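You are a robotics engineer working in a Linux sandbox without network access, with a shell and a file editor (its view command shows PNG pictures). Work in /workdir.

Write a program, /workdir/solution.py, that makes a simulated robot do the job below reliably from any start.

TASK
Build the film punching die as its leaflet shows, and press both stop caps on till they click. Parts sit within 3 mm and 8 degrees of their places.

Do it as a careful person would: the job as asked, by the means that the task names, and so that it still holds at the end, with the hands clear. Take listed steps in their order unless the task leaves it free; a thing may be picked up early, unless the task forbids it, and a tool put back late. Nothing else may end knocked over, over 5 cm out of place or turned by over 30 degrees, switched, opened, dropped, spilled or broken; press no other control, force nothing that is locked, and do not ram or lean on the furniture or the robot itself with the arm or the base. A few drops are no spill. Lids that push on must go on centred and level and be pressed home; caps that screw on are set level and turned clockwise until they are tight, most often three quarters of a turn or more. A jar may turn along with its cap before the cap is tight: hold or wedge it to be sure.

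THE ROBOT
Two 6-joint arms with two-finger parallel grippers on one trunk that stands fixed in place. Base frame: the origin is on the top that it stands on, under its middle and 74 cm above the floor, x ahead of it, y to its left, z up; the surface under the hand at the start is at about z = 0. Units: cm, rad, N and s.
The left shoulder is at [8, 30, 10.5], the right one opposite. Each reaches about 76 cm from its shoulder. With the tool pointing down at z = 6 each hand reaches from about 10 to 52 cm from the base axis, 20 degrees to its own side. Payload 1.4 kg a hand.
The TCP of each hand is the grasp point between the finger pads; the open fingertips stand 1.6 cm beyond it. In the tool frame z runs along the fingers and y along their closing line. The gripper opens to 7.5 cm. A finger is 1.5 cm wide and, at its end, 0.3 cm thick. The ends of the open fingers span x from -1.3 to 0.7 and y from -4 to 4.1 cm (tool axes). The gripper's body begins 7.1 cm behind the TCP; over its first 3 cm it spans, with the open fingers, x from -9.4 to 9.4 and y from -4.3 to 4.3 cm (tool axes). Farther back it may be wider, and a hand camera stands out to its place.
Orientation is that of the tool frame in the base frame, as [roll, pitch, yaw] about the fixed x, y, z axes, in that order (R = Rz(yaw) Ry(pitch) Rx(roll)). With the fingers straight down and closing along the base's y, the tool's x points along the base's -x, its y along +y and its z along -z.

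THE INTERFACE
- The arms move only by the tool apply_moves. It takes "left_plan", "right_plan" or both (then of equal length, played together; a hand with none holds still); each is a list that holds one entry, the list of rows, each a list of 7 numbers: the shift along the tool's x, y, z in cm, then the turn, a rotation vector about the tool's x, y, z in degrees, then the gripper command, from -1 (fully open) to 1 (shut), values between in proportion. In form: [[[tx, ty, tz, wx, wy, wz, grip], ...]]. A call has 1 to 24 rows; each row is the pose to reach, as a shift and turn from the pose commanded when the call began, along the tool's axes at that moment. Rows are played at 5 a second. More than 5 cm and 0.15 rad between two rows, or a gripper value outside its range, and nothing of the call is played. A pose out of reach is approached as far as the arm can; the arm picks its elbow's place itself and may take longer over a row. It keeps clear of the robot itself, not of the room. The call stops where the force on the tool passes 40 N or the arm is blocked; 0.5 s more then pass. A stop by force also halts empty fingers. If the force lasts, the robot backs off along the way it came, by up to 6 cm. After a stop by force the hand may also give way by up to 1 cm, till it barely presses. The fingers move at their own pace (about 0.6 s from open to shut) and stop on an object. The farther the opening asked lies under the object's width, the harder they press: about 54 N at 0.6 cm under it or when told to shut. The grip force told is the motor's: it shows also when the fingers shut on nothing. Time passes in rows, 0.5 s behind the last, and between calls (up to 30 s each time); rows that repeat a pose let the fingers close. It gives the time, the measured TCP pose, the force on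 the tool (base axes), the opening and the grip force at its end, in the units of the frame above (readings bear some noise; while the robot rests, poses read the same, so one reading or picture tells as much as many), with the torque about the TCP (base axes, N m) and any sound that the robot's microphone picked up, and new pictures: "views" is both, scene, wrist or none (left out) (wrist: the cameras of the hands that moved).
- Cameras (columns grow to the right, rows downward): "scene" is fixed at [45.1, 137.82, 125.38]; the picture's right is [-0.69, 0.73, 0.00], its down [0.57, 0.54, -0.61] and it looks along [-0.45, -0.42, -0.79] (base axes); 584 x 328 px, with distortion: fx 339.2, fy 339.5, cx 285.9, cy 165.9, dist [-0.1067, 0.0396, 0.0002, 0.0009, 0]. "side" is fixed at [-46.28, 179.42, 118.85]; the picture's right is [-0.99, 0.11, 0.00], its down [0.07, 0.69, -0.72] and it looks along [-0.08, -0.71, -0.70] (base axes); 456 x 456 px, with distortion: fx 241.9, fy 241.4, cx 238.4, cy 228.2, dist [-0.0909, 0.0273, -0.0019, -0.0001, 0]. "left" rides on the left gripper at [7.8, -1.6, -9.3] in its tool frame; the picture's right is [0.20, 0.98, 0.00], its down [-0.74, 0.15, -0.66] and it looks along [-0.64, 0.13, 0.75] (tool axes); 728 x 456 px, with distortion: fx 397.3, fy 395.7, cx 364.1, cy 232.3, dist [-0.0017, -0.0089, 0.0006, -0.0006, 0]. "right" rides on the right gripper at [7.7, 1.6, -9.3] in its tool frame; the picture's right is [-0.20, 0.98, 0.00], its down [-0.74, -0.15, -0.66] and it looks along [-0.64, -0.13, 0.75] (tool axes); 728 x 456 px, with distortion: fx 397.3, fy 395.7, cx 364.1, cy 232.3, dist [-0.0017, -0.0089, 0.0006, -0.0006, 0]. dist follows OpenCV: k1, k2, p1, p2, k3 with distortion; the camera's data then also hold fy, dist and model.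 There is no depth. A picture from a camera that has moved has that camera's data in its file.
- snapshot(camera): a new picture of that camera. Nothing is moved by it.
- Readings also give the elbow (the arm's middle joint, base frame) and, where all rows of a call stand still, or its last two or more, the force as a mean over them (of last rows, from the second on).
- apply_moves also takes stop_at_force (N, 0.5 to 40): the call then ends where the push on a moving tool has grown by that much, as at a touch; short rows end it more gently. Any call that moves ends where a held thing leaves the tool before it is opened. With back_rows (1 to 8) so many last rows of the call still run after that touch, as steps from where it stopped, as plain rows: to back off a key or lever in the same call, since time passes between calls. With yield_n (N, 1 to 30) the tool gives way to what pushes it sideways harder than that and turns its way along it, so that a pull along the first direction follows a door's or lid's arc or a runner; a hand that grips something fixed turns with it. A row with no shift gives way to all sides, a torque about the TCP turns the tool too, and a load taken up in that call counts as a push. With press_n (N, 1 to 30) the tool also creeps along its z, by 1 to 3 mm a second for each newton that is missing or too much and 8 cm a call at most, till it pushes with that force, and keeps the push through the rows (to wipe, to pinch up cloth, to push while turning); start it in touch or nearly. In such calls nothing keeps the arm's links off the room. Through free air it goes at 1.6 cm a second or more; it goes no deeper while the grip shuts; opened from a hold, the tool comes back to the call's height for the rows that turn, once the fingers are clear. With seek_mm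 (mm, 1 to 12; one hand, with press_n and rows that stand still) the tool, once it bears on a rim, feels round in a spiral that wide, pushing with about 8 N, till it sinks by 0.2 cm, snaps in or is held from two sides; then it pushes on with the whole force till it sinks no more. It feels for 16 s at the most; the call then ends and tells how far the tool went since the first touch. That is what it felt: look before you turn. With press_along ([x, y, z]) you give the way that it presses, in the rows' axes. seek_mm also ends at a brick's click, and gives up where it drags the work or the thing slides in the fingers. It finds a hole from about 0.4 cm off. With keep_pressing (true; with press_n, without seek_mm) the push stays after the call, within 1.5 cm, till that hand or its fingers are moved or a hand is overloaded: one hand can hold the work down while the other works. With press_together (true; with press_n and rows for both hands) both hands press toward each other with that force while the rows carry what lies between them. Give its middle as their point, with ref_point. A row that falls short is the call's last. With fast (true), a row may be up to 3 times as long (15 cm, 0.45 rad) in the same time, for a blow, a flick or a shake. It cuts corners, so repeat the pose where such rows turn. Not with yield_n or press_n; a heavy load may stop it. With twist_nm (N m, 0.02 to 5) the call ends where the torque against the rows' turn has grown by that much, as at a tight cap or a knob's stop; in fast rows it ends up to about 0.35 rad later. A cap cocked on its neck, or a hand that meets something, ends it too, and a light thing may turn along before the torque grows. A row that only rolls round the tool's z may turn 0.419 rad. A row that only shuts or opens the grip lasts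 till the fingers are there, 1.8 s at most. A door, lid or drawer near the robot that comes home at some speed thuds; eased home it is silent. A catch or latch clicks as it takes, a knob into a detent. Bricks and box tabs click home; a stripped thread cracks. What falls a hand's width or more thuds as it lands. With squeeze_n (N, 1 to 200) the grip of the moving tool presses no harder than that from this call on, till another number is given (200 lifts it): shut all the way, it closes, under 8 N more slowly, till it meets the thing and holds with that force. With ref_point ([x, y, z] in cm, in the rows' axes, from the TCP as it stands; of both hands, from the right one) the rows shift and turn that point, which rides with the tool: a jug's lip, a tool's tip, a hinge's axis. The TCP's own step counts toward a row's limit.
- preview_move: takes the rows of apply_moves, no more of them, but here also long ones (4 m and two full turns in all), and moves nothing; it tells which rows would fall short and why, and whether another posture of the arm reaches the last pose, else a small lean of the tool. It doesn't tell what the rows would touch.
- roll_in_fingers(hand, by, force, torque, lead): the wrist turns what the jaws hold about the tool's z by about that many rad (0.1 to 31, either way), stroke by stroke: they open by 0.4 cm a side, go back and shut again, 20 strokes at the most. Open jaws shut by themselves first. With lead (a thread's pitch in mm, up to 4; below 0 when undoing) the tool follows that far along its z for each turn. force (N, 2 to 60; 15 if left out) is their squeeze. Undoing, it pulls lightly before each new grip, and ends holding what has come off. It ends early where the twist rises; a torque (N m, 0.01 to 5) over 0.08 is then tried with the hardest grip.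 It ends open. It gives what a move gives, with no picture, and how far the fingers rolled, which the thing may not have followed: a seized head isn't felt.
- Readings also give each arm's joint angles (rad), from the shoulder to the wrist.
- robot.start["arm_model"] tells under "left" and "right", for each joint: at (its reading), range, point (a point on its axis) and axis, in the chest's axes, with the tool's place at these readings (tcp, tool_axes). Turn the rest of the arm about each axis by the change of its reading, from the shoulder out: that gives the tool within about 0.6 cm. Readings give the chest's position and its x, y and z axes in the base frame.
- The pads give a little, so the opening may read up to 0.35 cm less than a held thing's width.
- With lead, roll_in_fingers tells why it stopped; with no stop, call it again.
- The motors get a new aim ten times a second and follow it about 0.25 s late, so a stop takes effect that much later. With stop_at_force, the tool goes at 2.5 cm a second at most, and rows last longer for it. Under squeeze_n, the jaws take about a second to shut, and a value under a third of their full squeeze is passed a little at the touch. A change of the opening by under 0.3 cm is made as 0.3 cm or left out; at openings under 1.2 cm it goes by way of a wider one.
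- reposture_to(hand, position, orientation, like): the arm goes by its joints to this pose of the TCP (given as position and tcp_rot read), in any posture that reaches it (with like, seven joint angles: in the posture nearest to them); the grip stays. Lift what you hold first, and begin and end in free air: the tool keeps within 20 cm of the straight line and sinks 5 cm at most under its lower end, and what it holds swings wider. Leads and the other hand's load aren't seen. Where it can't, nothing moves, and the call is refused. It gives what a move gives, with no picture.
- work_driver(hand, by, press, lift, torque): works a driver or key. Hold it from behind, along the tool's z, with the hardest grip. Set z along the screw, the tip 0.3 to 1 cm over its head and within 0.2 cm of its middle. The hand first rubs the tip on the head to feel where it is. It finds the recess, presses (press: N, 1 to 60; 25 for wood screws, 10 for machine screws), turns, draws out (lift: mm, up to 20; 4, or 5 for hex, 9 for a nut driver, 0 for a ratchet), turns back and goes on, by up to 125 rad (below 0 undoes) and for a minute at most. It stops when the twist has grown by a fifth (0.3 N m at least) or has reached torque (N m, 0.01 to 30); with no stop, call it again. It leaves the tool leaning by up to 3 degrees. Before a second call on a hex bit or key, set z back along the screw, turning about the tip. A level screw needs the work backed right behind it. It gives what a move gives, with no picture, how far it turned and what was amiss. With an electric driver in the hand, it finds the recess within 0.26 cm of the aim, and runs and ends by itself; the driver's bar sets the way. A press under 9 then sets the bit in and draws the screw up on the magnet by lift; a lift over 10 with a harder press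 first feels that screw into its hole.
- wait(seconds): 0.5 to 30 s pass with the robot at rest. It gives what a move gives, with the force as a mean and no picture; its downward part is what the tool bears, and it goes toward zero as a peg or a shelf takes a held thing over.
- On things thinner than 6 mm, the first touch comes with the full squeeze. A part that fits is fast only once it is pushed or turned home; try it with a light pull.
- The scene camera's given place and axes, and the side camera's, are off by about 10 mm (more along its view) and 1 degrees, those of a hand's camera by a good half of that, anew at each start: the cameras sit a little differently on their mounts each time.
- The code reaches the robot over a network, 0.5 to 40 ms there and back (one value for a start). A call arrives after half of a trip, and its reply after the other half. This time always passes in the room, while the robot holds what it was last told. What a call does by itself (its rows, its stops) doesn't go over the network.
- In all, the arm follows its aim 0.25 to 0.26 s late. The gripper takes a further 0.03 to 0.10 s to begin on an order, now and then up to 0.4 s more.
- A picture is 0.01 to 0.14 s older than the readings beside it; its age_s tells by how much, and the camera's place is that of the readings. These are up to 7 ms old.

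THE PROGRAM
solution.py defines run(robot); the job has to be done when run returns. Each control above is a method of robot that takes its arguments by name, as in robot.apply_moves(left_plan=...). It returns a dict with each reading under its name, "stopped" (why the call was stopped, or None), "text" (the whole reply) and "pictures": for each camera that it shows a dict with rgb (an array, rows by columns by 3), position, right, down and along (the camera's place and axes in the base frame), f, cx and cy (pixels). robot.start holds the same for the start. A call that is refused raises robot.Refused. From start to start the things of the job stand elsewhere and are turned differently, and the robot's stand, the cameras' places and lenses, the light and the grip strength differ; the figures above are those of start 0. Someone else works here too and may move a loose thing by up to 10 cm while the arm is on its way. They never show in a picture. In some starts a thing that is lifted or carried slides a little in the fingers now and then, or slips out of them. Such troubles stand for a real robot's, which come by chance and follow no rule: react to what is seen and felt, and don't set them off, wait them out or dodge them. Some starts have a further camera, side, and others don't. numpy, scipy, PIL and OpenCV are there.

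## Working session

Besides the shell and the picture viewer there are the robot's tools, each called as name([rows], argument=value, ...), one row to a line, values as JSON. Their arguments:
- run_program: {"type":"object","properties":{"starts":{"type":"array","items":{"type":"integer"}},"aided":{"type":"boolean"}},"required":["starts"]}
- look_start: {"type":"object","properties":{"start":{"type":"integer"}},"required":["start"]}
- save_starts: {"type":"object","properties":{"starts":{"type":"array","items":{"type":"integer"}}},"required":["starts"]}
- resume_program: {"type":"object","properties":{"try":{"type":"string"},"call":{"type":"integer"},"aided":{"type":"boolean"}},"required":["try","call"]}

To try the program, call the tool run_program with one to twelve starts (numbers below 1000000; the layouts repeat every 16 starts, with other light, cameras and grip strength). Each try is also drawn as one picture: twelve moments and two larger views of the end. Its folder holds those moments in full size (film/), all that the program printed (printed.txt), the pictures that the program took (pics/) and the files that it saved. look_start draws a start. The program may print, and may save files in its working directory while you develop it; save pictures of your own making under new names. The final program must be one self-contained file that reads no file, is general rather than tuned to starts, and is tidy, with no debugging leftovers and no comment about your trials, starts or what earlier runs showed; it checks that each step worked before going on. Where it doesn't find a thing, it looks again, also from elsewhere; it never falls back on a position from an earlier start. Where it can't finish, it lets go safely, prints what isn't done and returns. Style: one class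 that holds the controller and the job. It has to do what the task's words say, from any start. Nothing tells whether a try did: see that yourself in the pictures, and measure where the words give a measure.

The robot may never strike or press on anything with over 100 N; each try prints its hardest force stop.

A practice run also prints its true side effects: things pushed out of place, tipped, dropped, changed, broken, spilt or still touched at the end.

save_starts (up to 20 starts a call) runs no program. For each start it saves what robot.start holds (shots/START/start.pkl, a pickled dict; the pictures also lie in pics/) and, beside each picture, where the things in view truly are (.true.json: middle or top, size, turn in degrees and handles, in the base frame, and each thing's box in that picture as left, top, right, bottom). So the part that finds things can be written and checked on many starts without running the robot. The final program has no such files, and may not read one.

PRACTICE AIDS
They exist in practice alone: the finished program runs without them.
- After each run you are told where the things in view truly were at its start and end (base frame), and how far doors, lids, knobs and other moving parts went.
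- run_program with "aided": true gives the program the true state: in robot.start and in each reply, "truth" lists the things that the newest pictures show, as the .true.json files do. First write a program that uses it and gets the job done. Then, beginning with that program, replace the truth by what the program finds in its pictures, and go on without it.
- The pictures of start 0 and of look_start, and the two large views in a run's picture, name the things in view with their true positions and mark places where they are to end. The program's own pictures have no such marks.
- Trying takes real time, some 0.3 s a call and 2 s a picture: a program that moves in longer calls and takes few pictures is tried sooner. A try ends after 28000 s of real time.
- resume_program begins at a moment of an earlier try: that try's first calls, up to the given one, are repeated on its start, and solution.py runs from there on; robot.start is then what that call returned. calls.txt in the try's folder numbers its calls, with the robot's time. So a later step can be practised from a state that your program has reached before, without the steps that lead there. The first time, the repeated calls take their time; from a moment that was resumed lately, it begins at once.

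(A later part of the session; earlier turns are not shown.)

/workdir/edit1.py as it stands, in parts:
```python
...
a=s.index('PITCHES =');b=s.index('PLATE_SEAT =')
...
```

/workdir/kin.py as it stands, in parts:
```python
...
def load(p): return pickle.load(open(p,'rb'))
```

View /workdir/v/chkC.png

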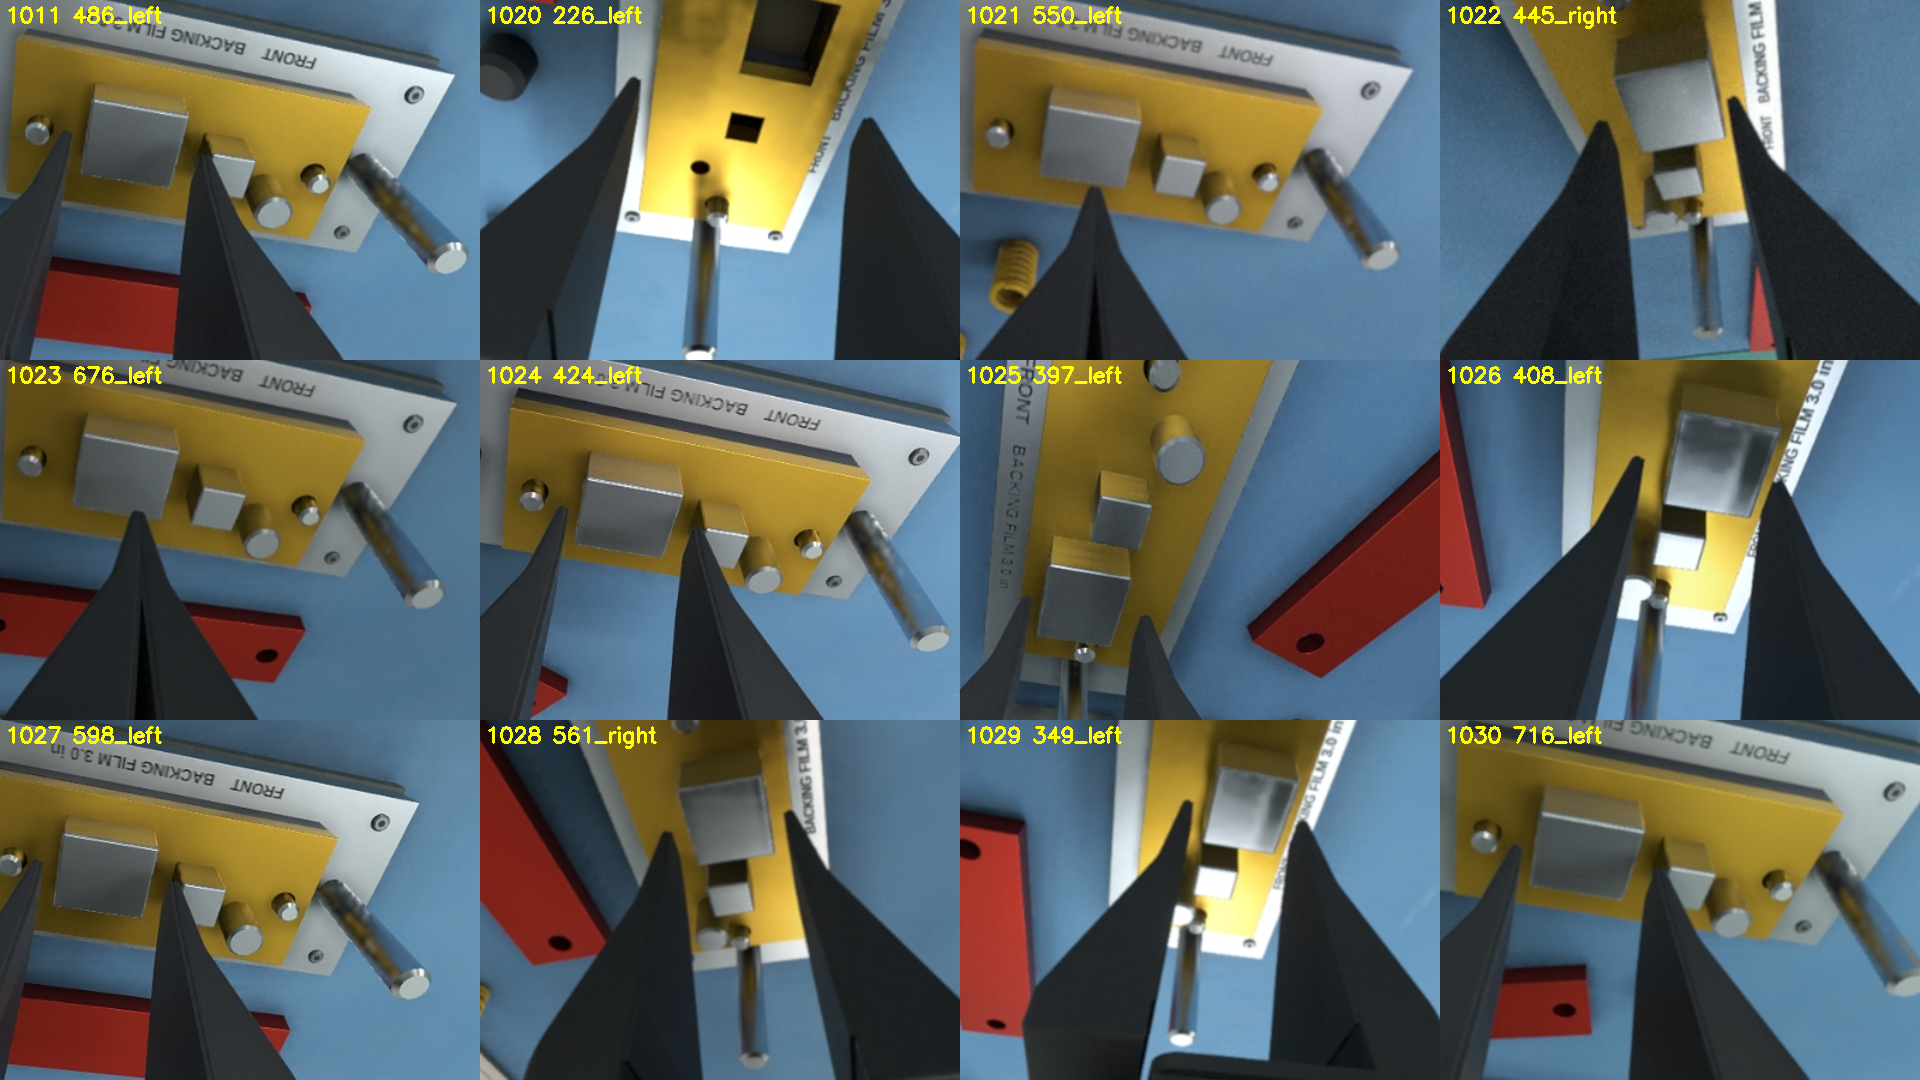

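View /workdir/v/chkA.png

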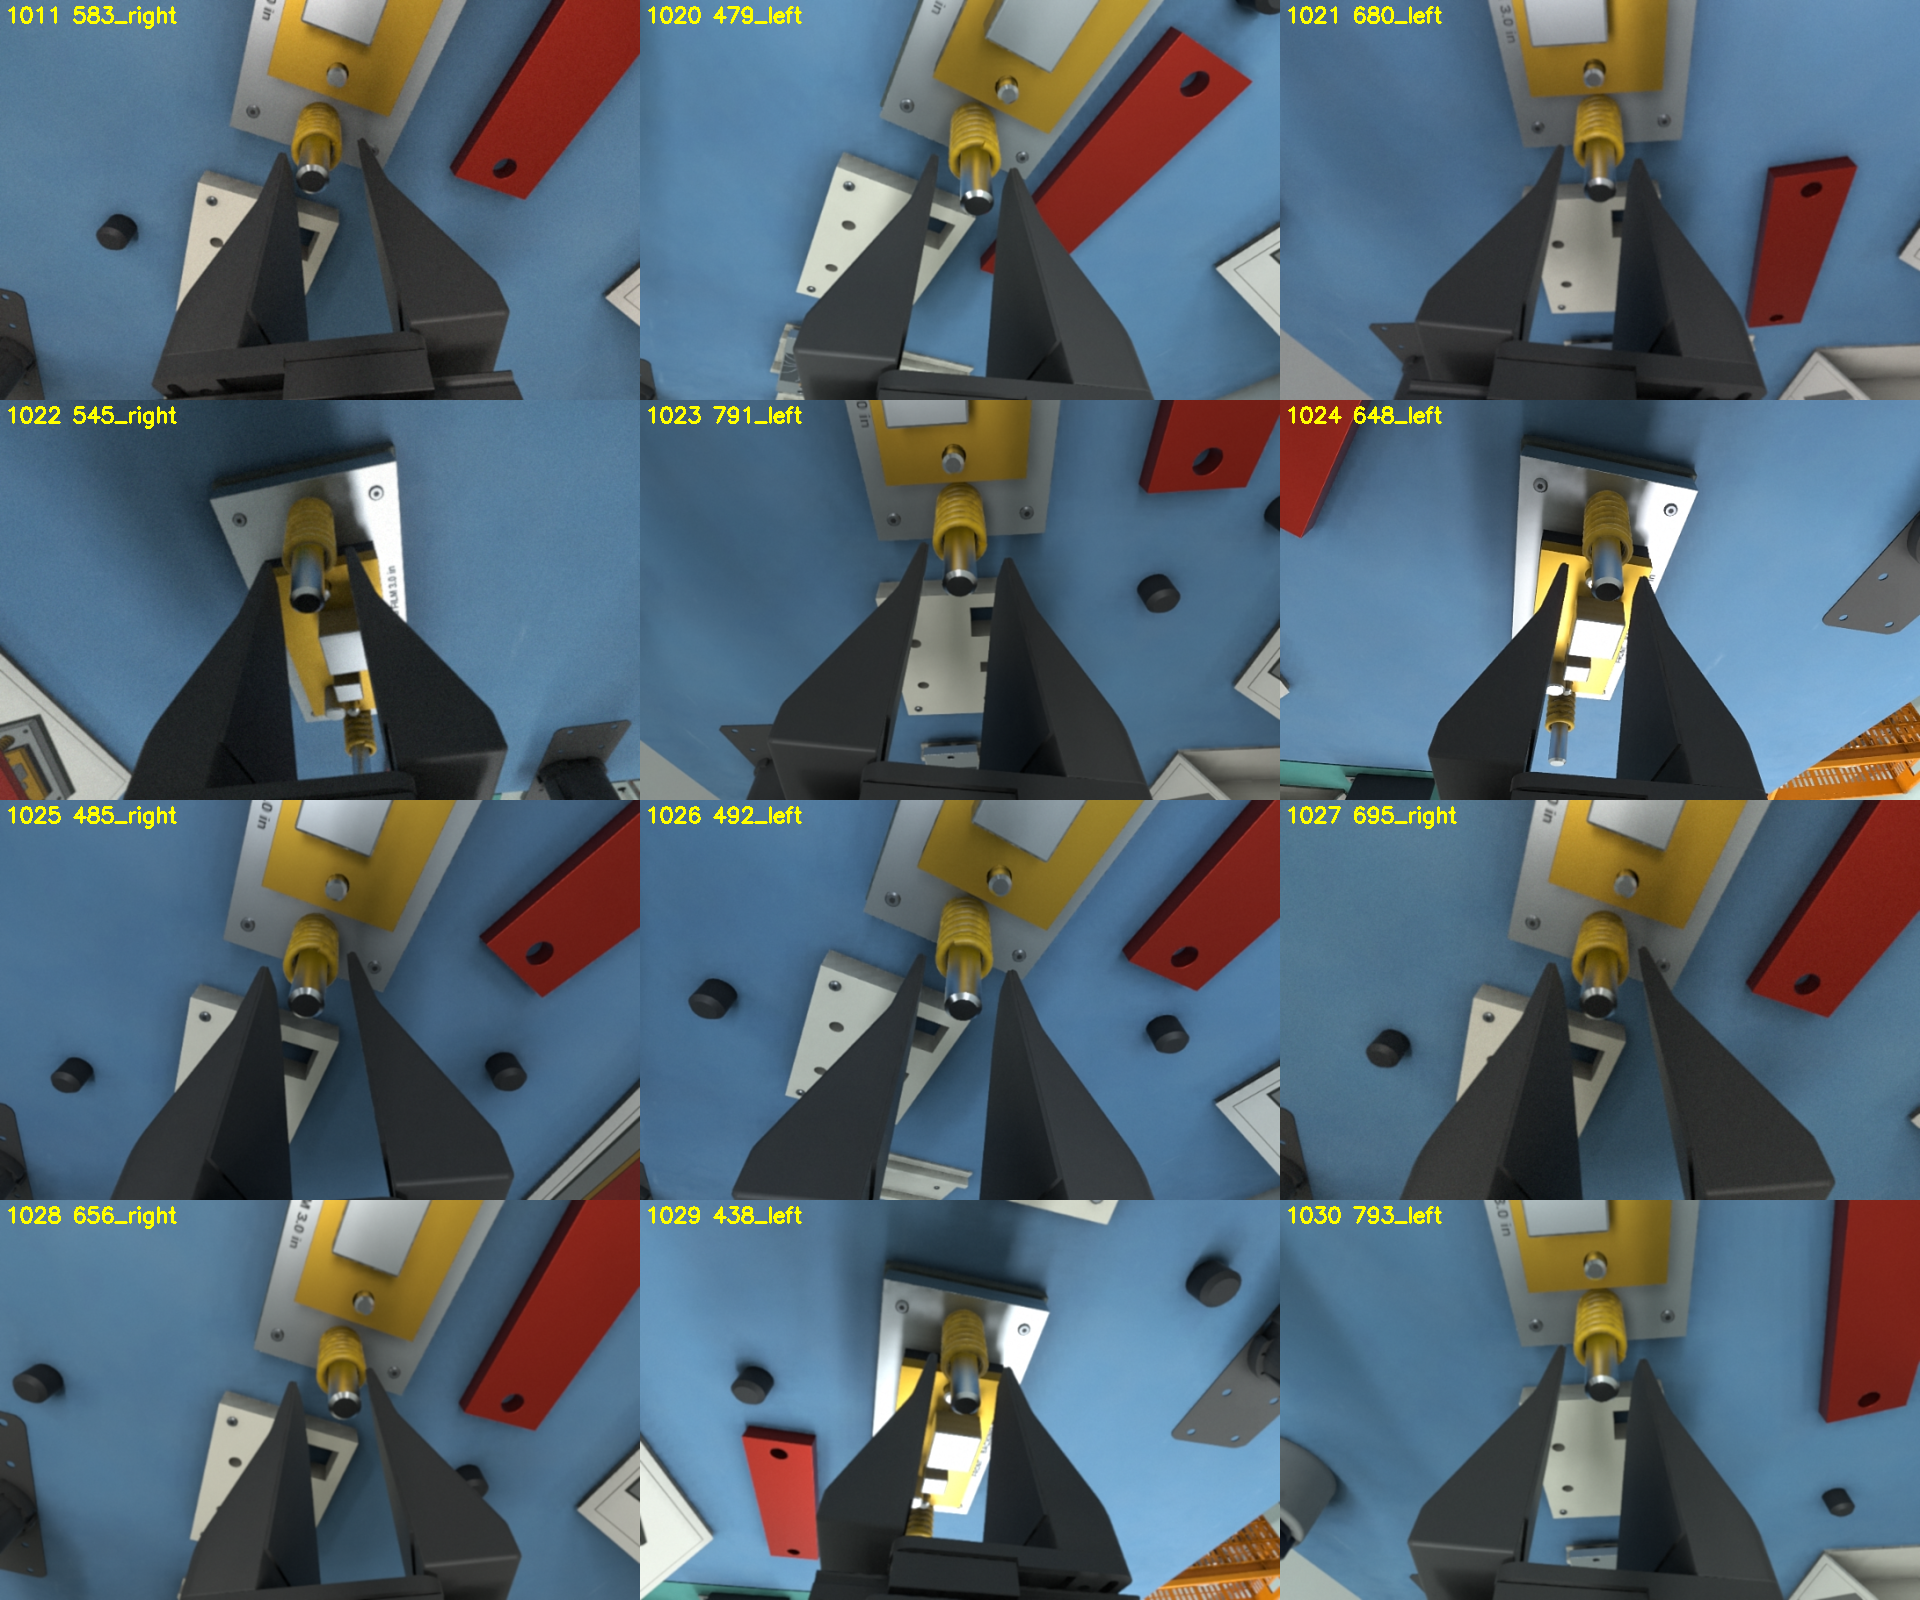

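View /workdir/v/chkB.png

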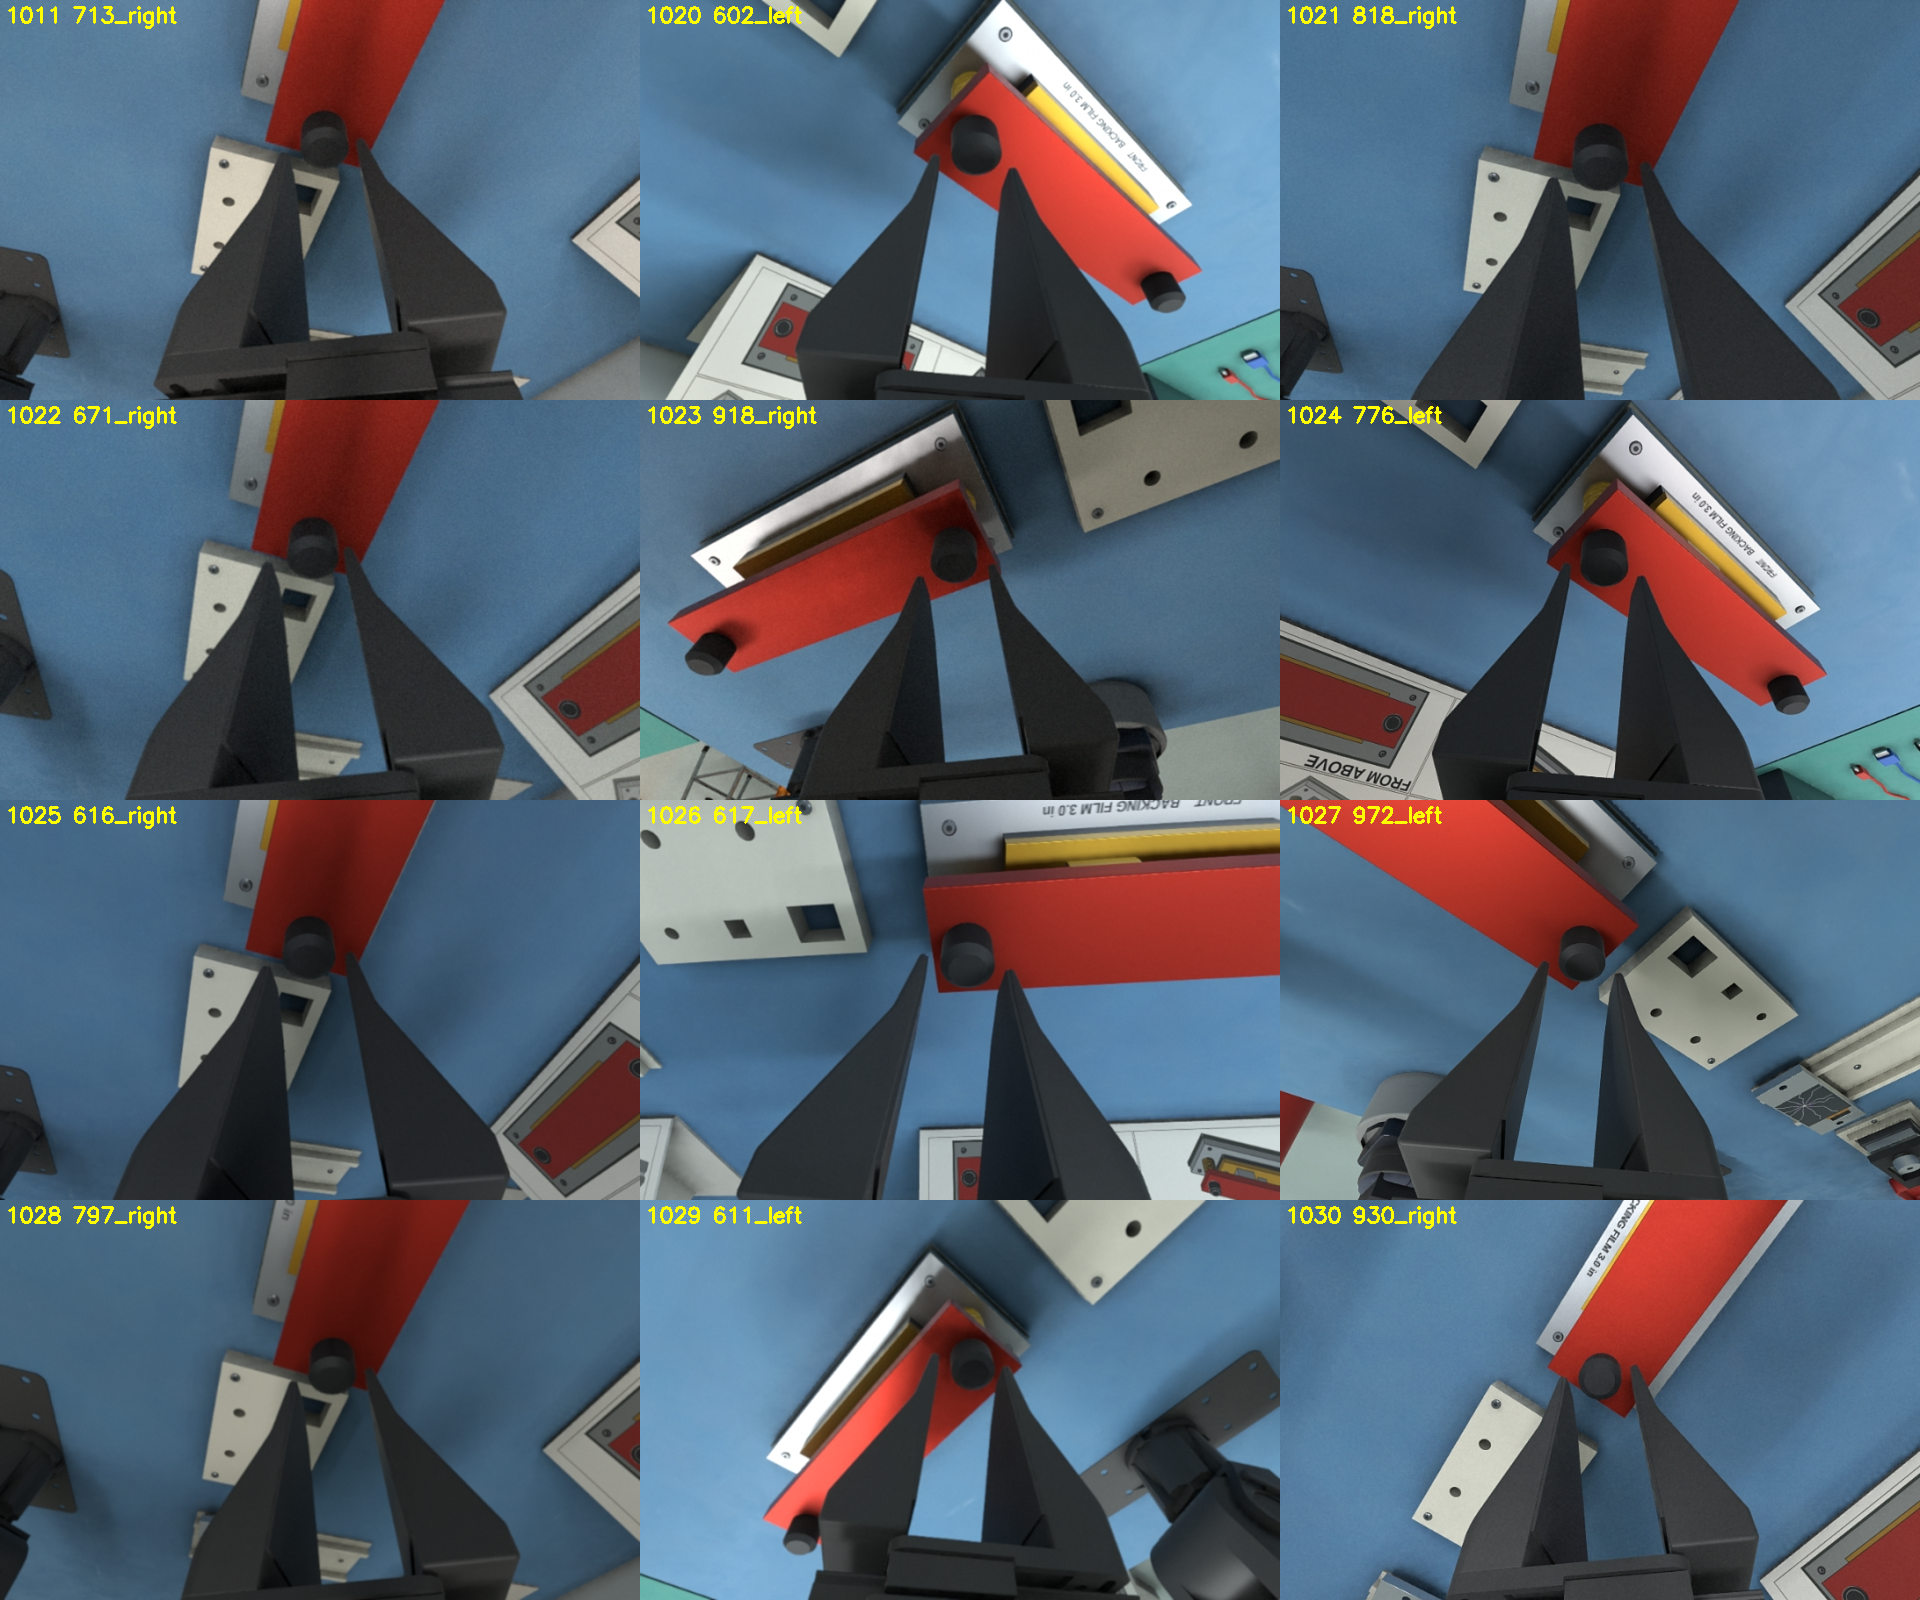

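```bash
cd /workdir && python3 - <<'E'
import cv2,glob,json,numpy as np
def pics(d):
    for f in sorted(glob.glob(d+'/pics/*.json'),key=lambda f:int(f.split('/')[-1].split('_')[0]))[4:]:
        j=json.load(open(f)); p=np.array(j['position']); yield f[:-5]+'.png',p,p+12*np.array(j['along']),int(f.split('/')[-1].split('_')[0])
P=[q for q in pics('runs/063_start1020') if abs(q[2][0]-27.5)<4 and abs(q[2][1]-30.5)<10 and q[3]<479]
ends=[a for a,b in zip(P,P[1:]+[None]) if b is None or b[3]-a[3]>15]
Q=[q for q in pics('runs/063_start1022') if abs(q[2][0]-27.5)<4 and abs(q[2][1]-8.3)<4 and q[1][2]<26]
L=[]
for f in [e[0] for e in ends[-4:-1]]+[Q[-1][0]]:
    im=cv2.imread(f); cv2.putText(im,f[9:-4],(5,22),0,0.7,(0,255,255),2); L.append(im)
cv2.imwrite('v/last.png',np.vstack([np.hstack(L[:2]),np.hstack(L[2:])]))
E
cmp solution.py runs/063_start1030/solution.py && echo same; grep -c "" solution.py; grep -n "^import\|^from" solution.py
```

```text
same
1957
6:import re
7:from itertools import product
8:from types import SimpleNamespace as Bag
10:import cv2
11:import numpy as np
12:from numpy.linalg import inv
13:from scipy.optimize import least_squares
14:from scipy.spatial import ConvexHull
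15:from scipy.spatial.transform import Rotation
```

View /workdir/v/last.png

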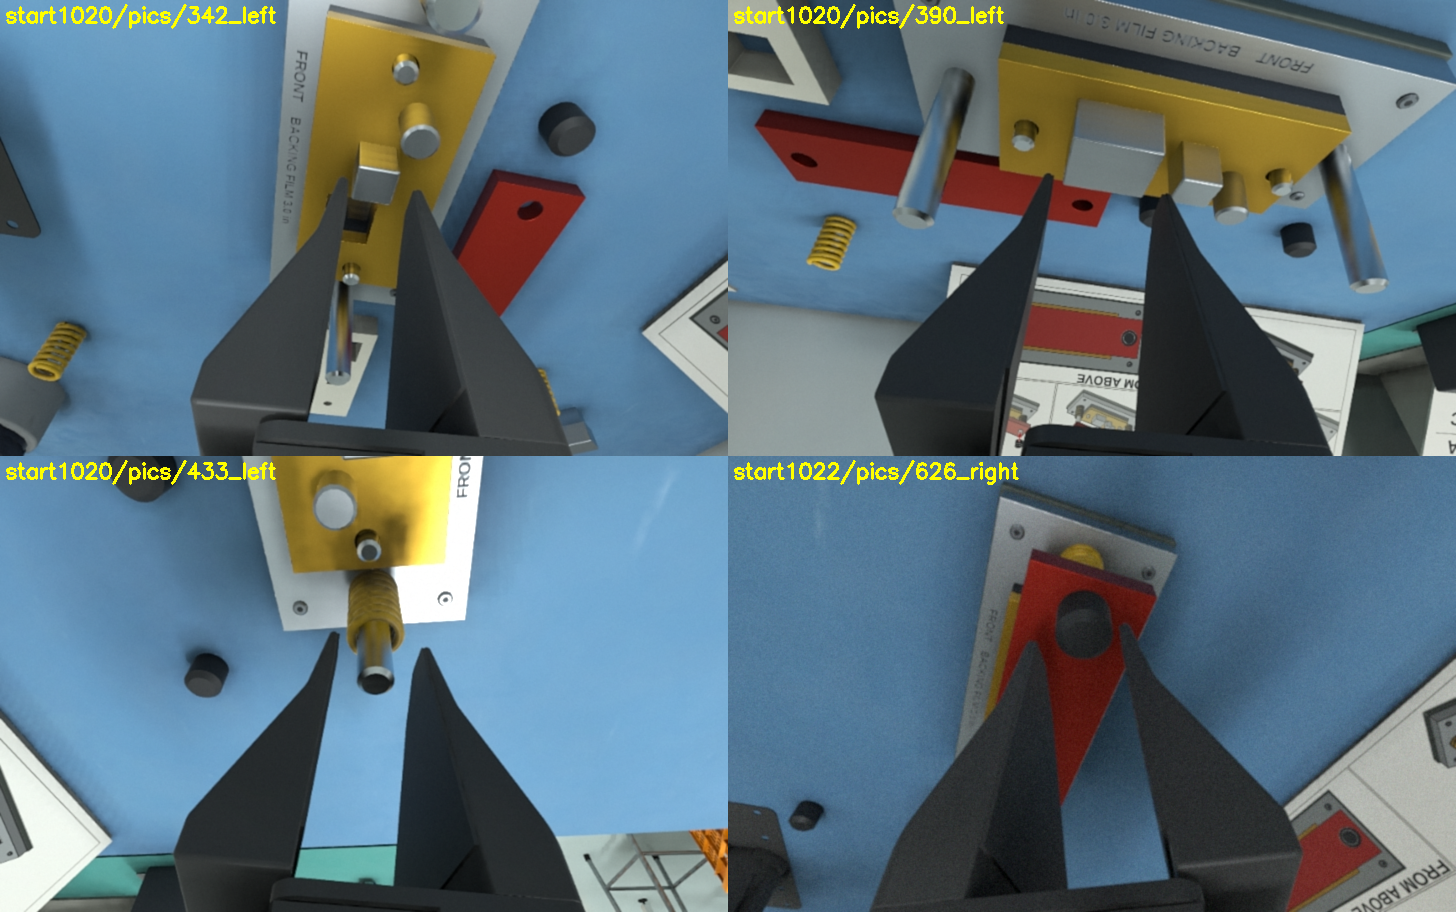

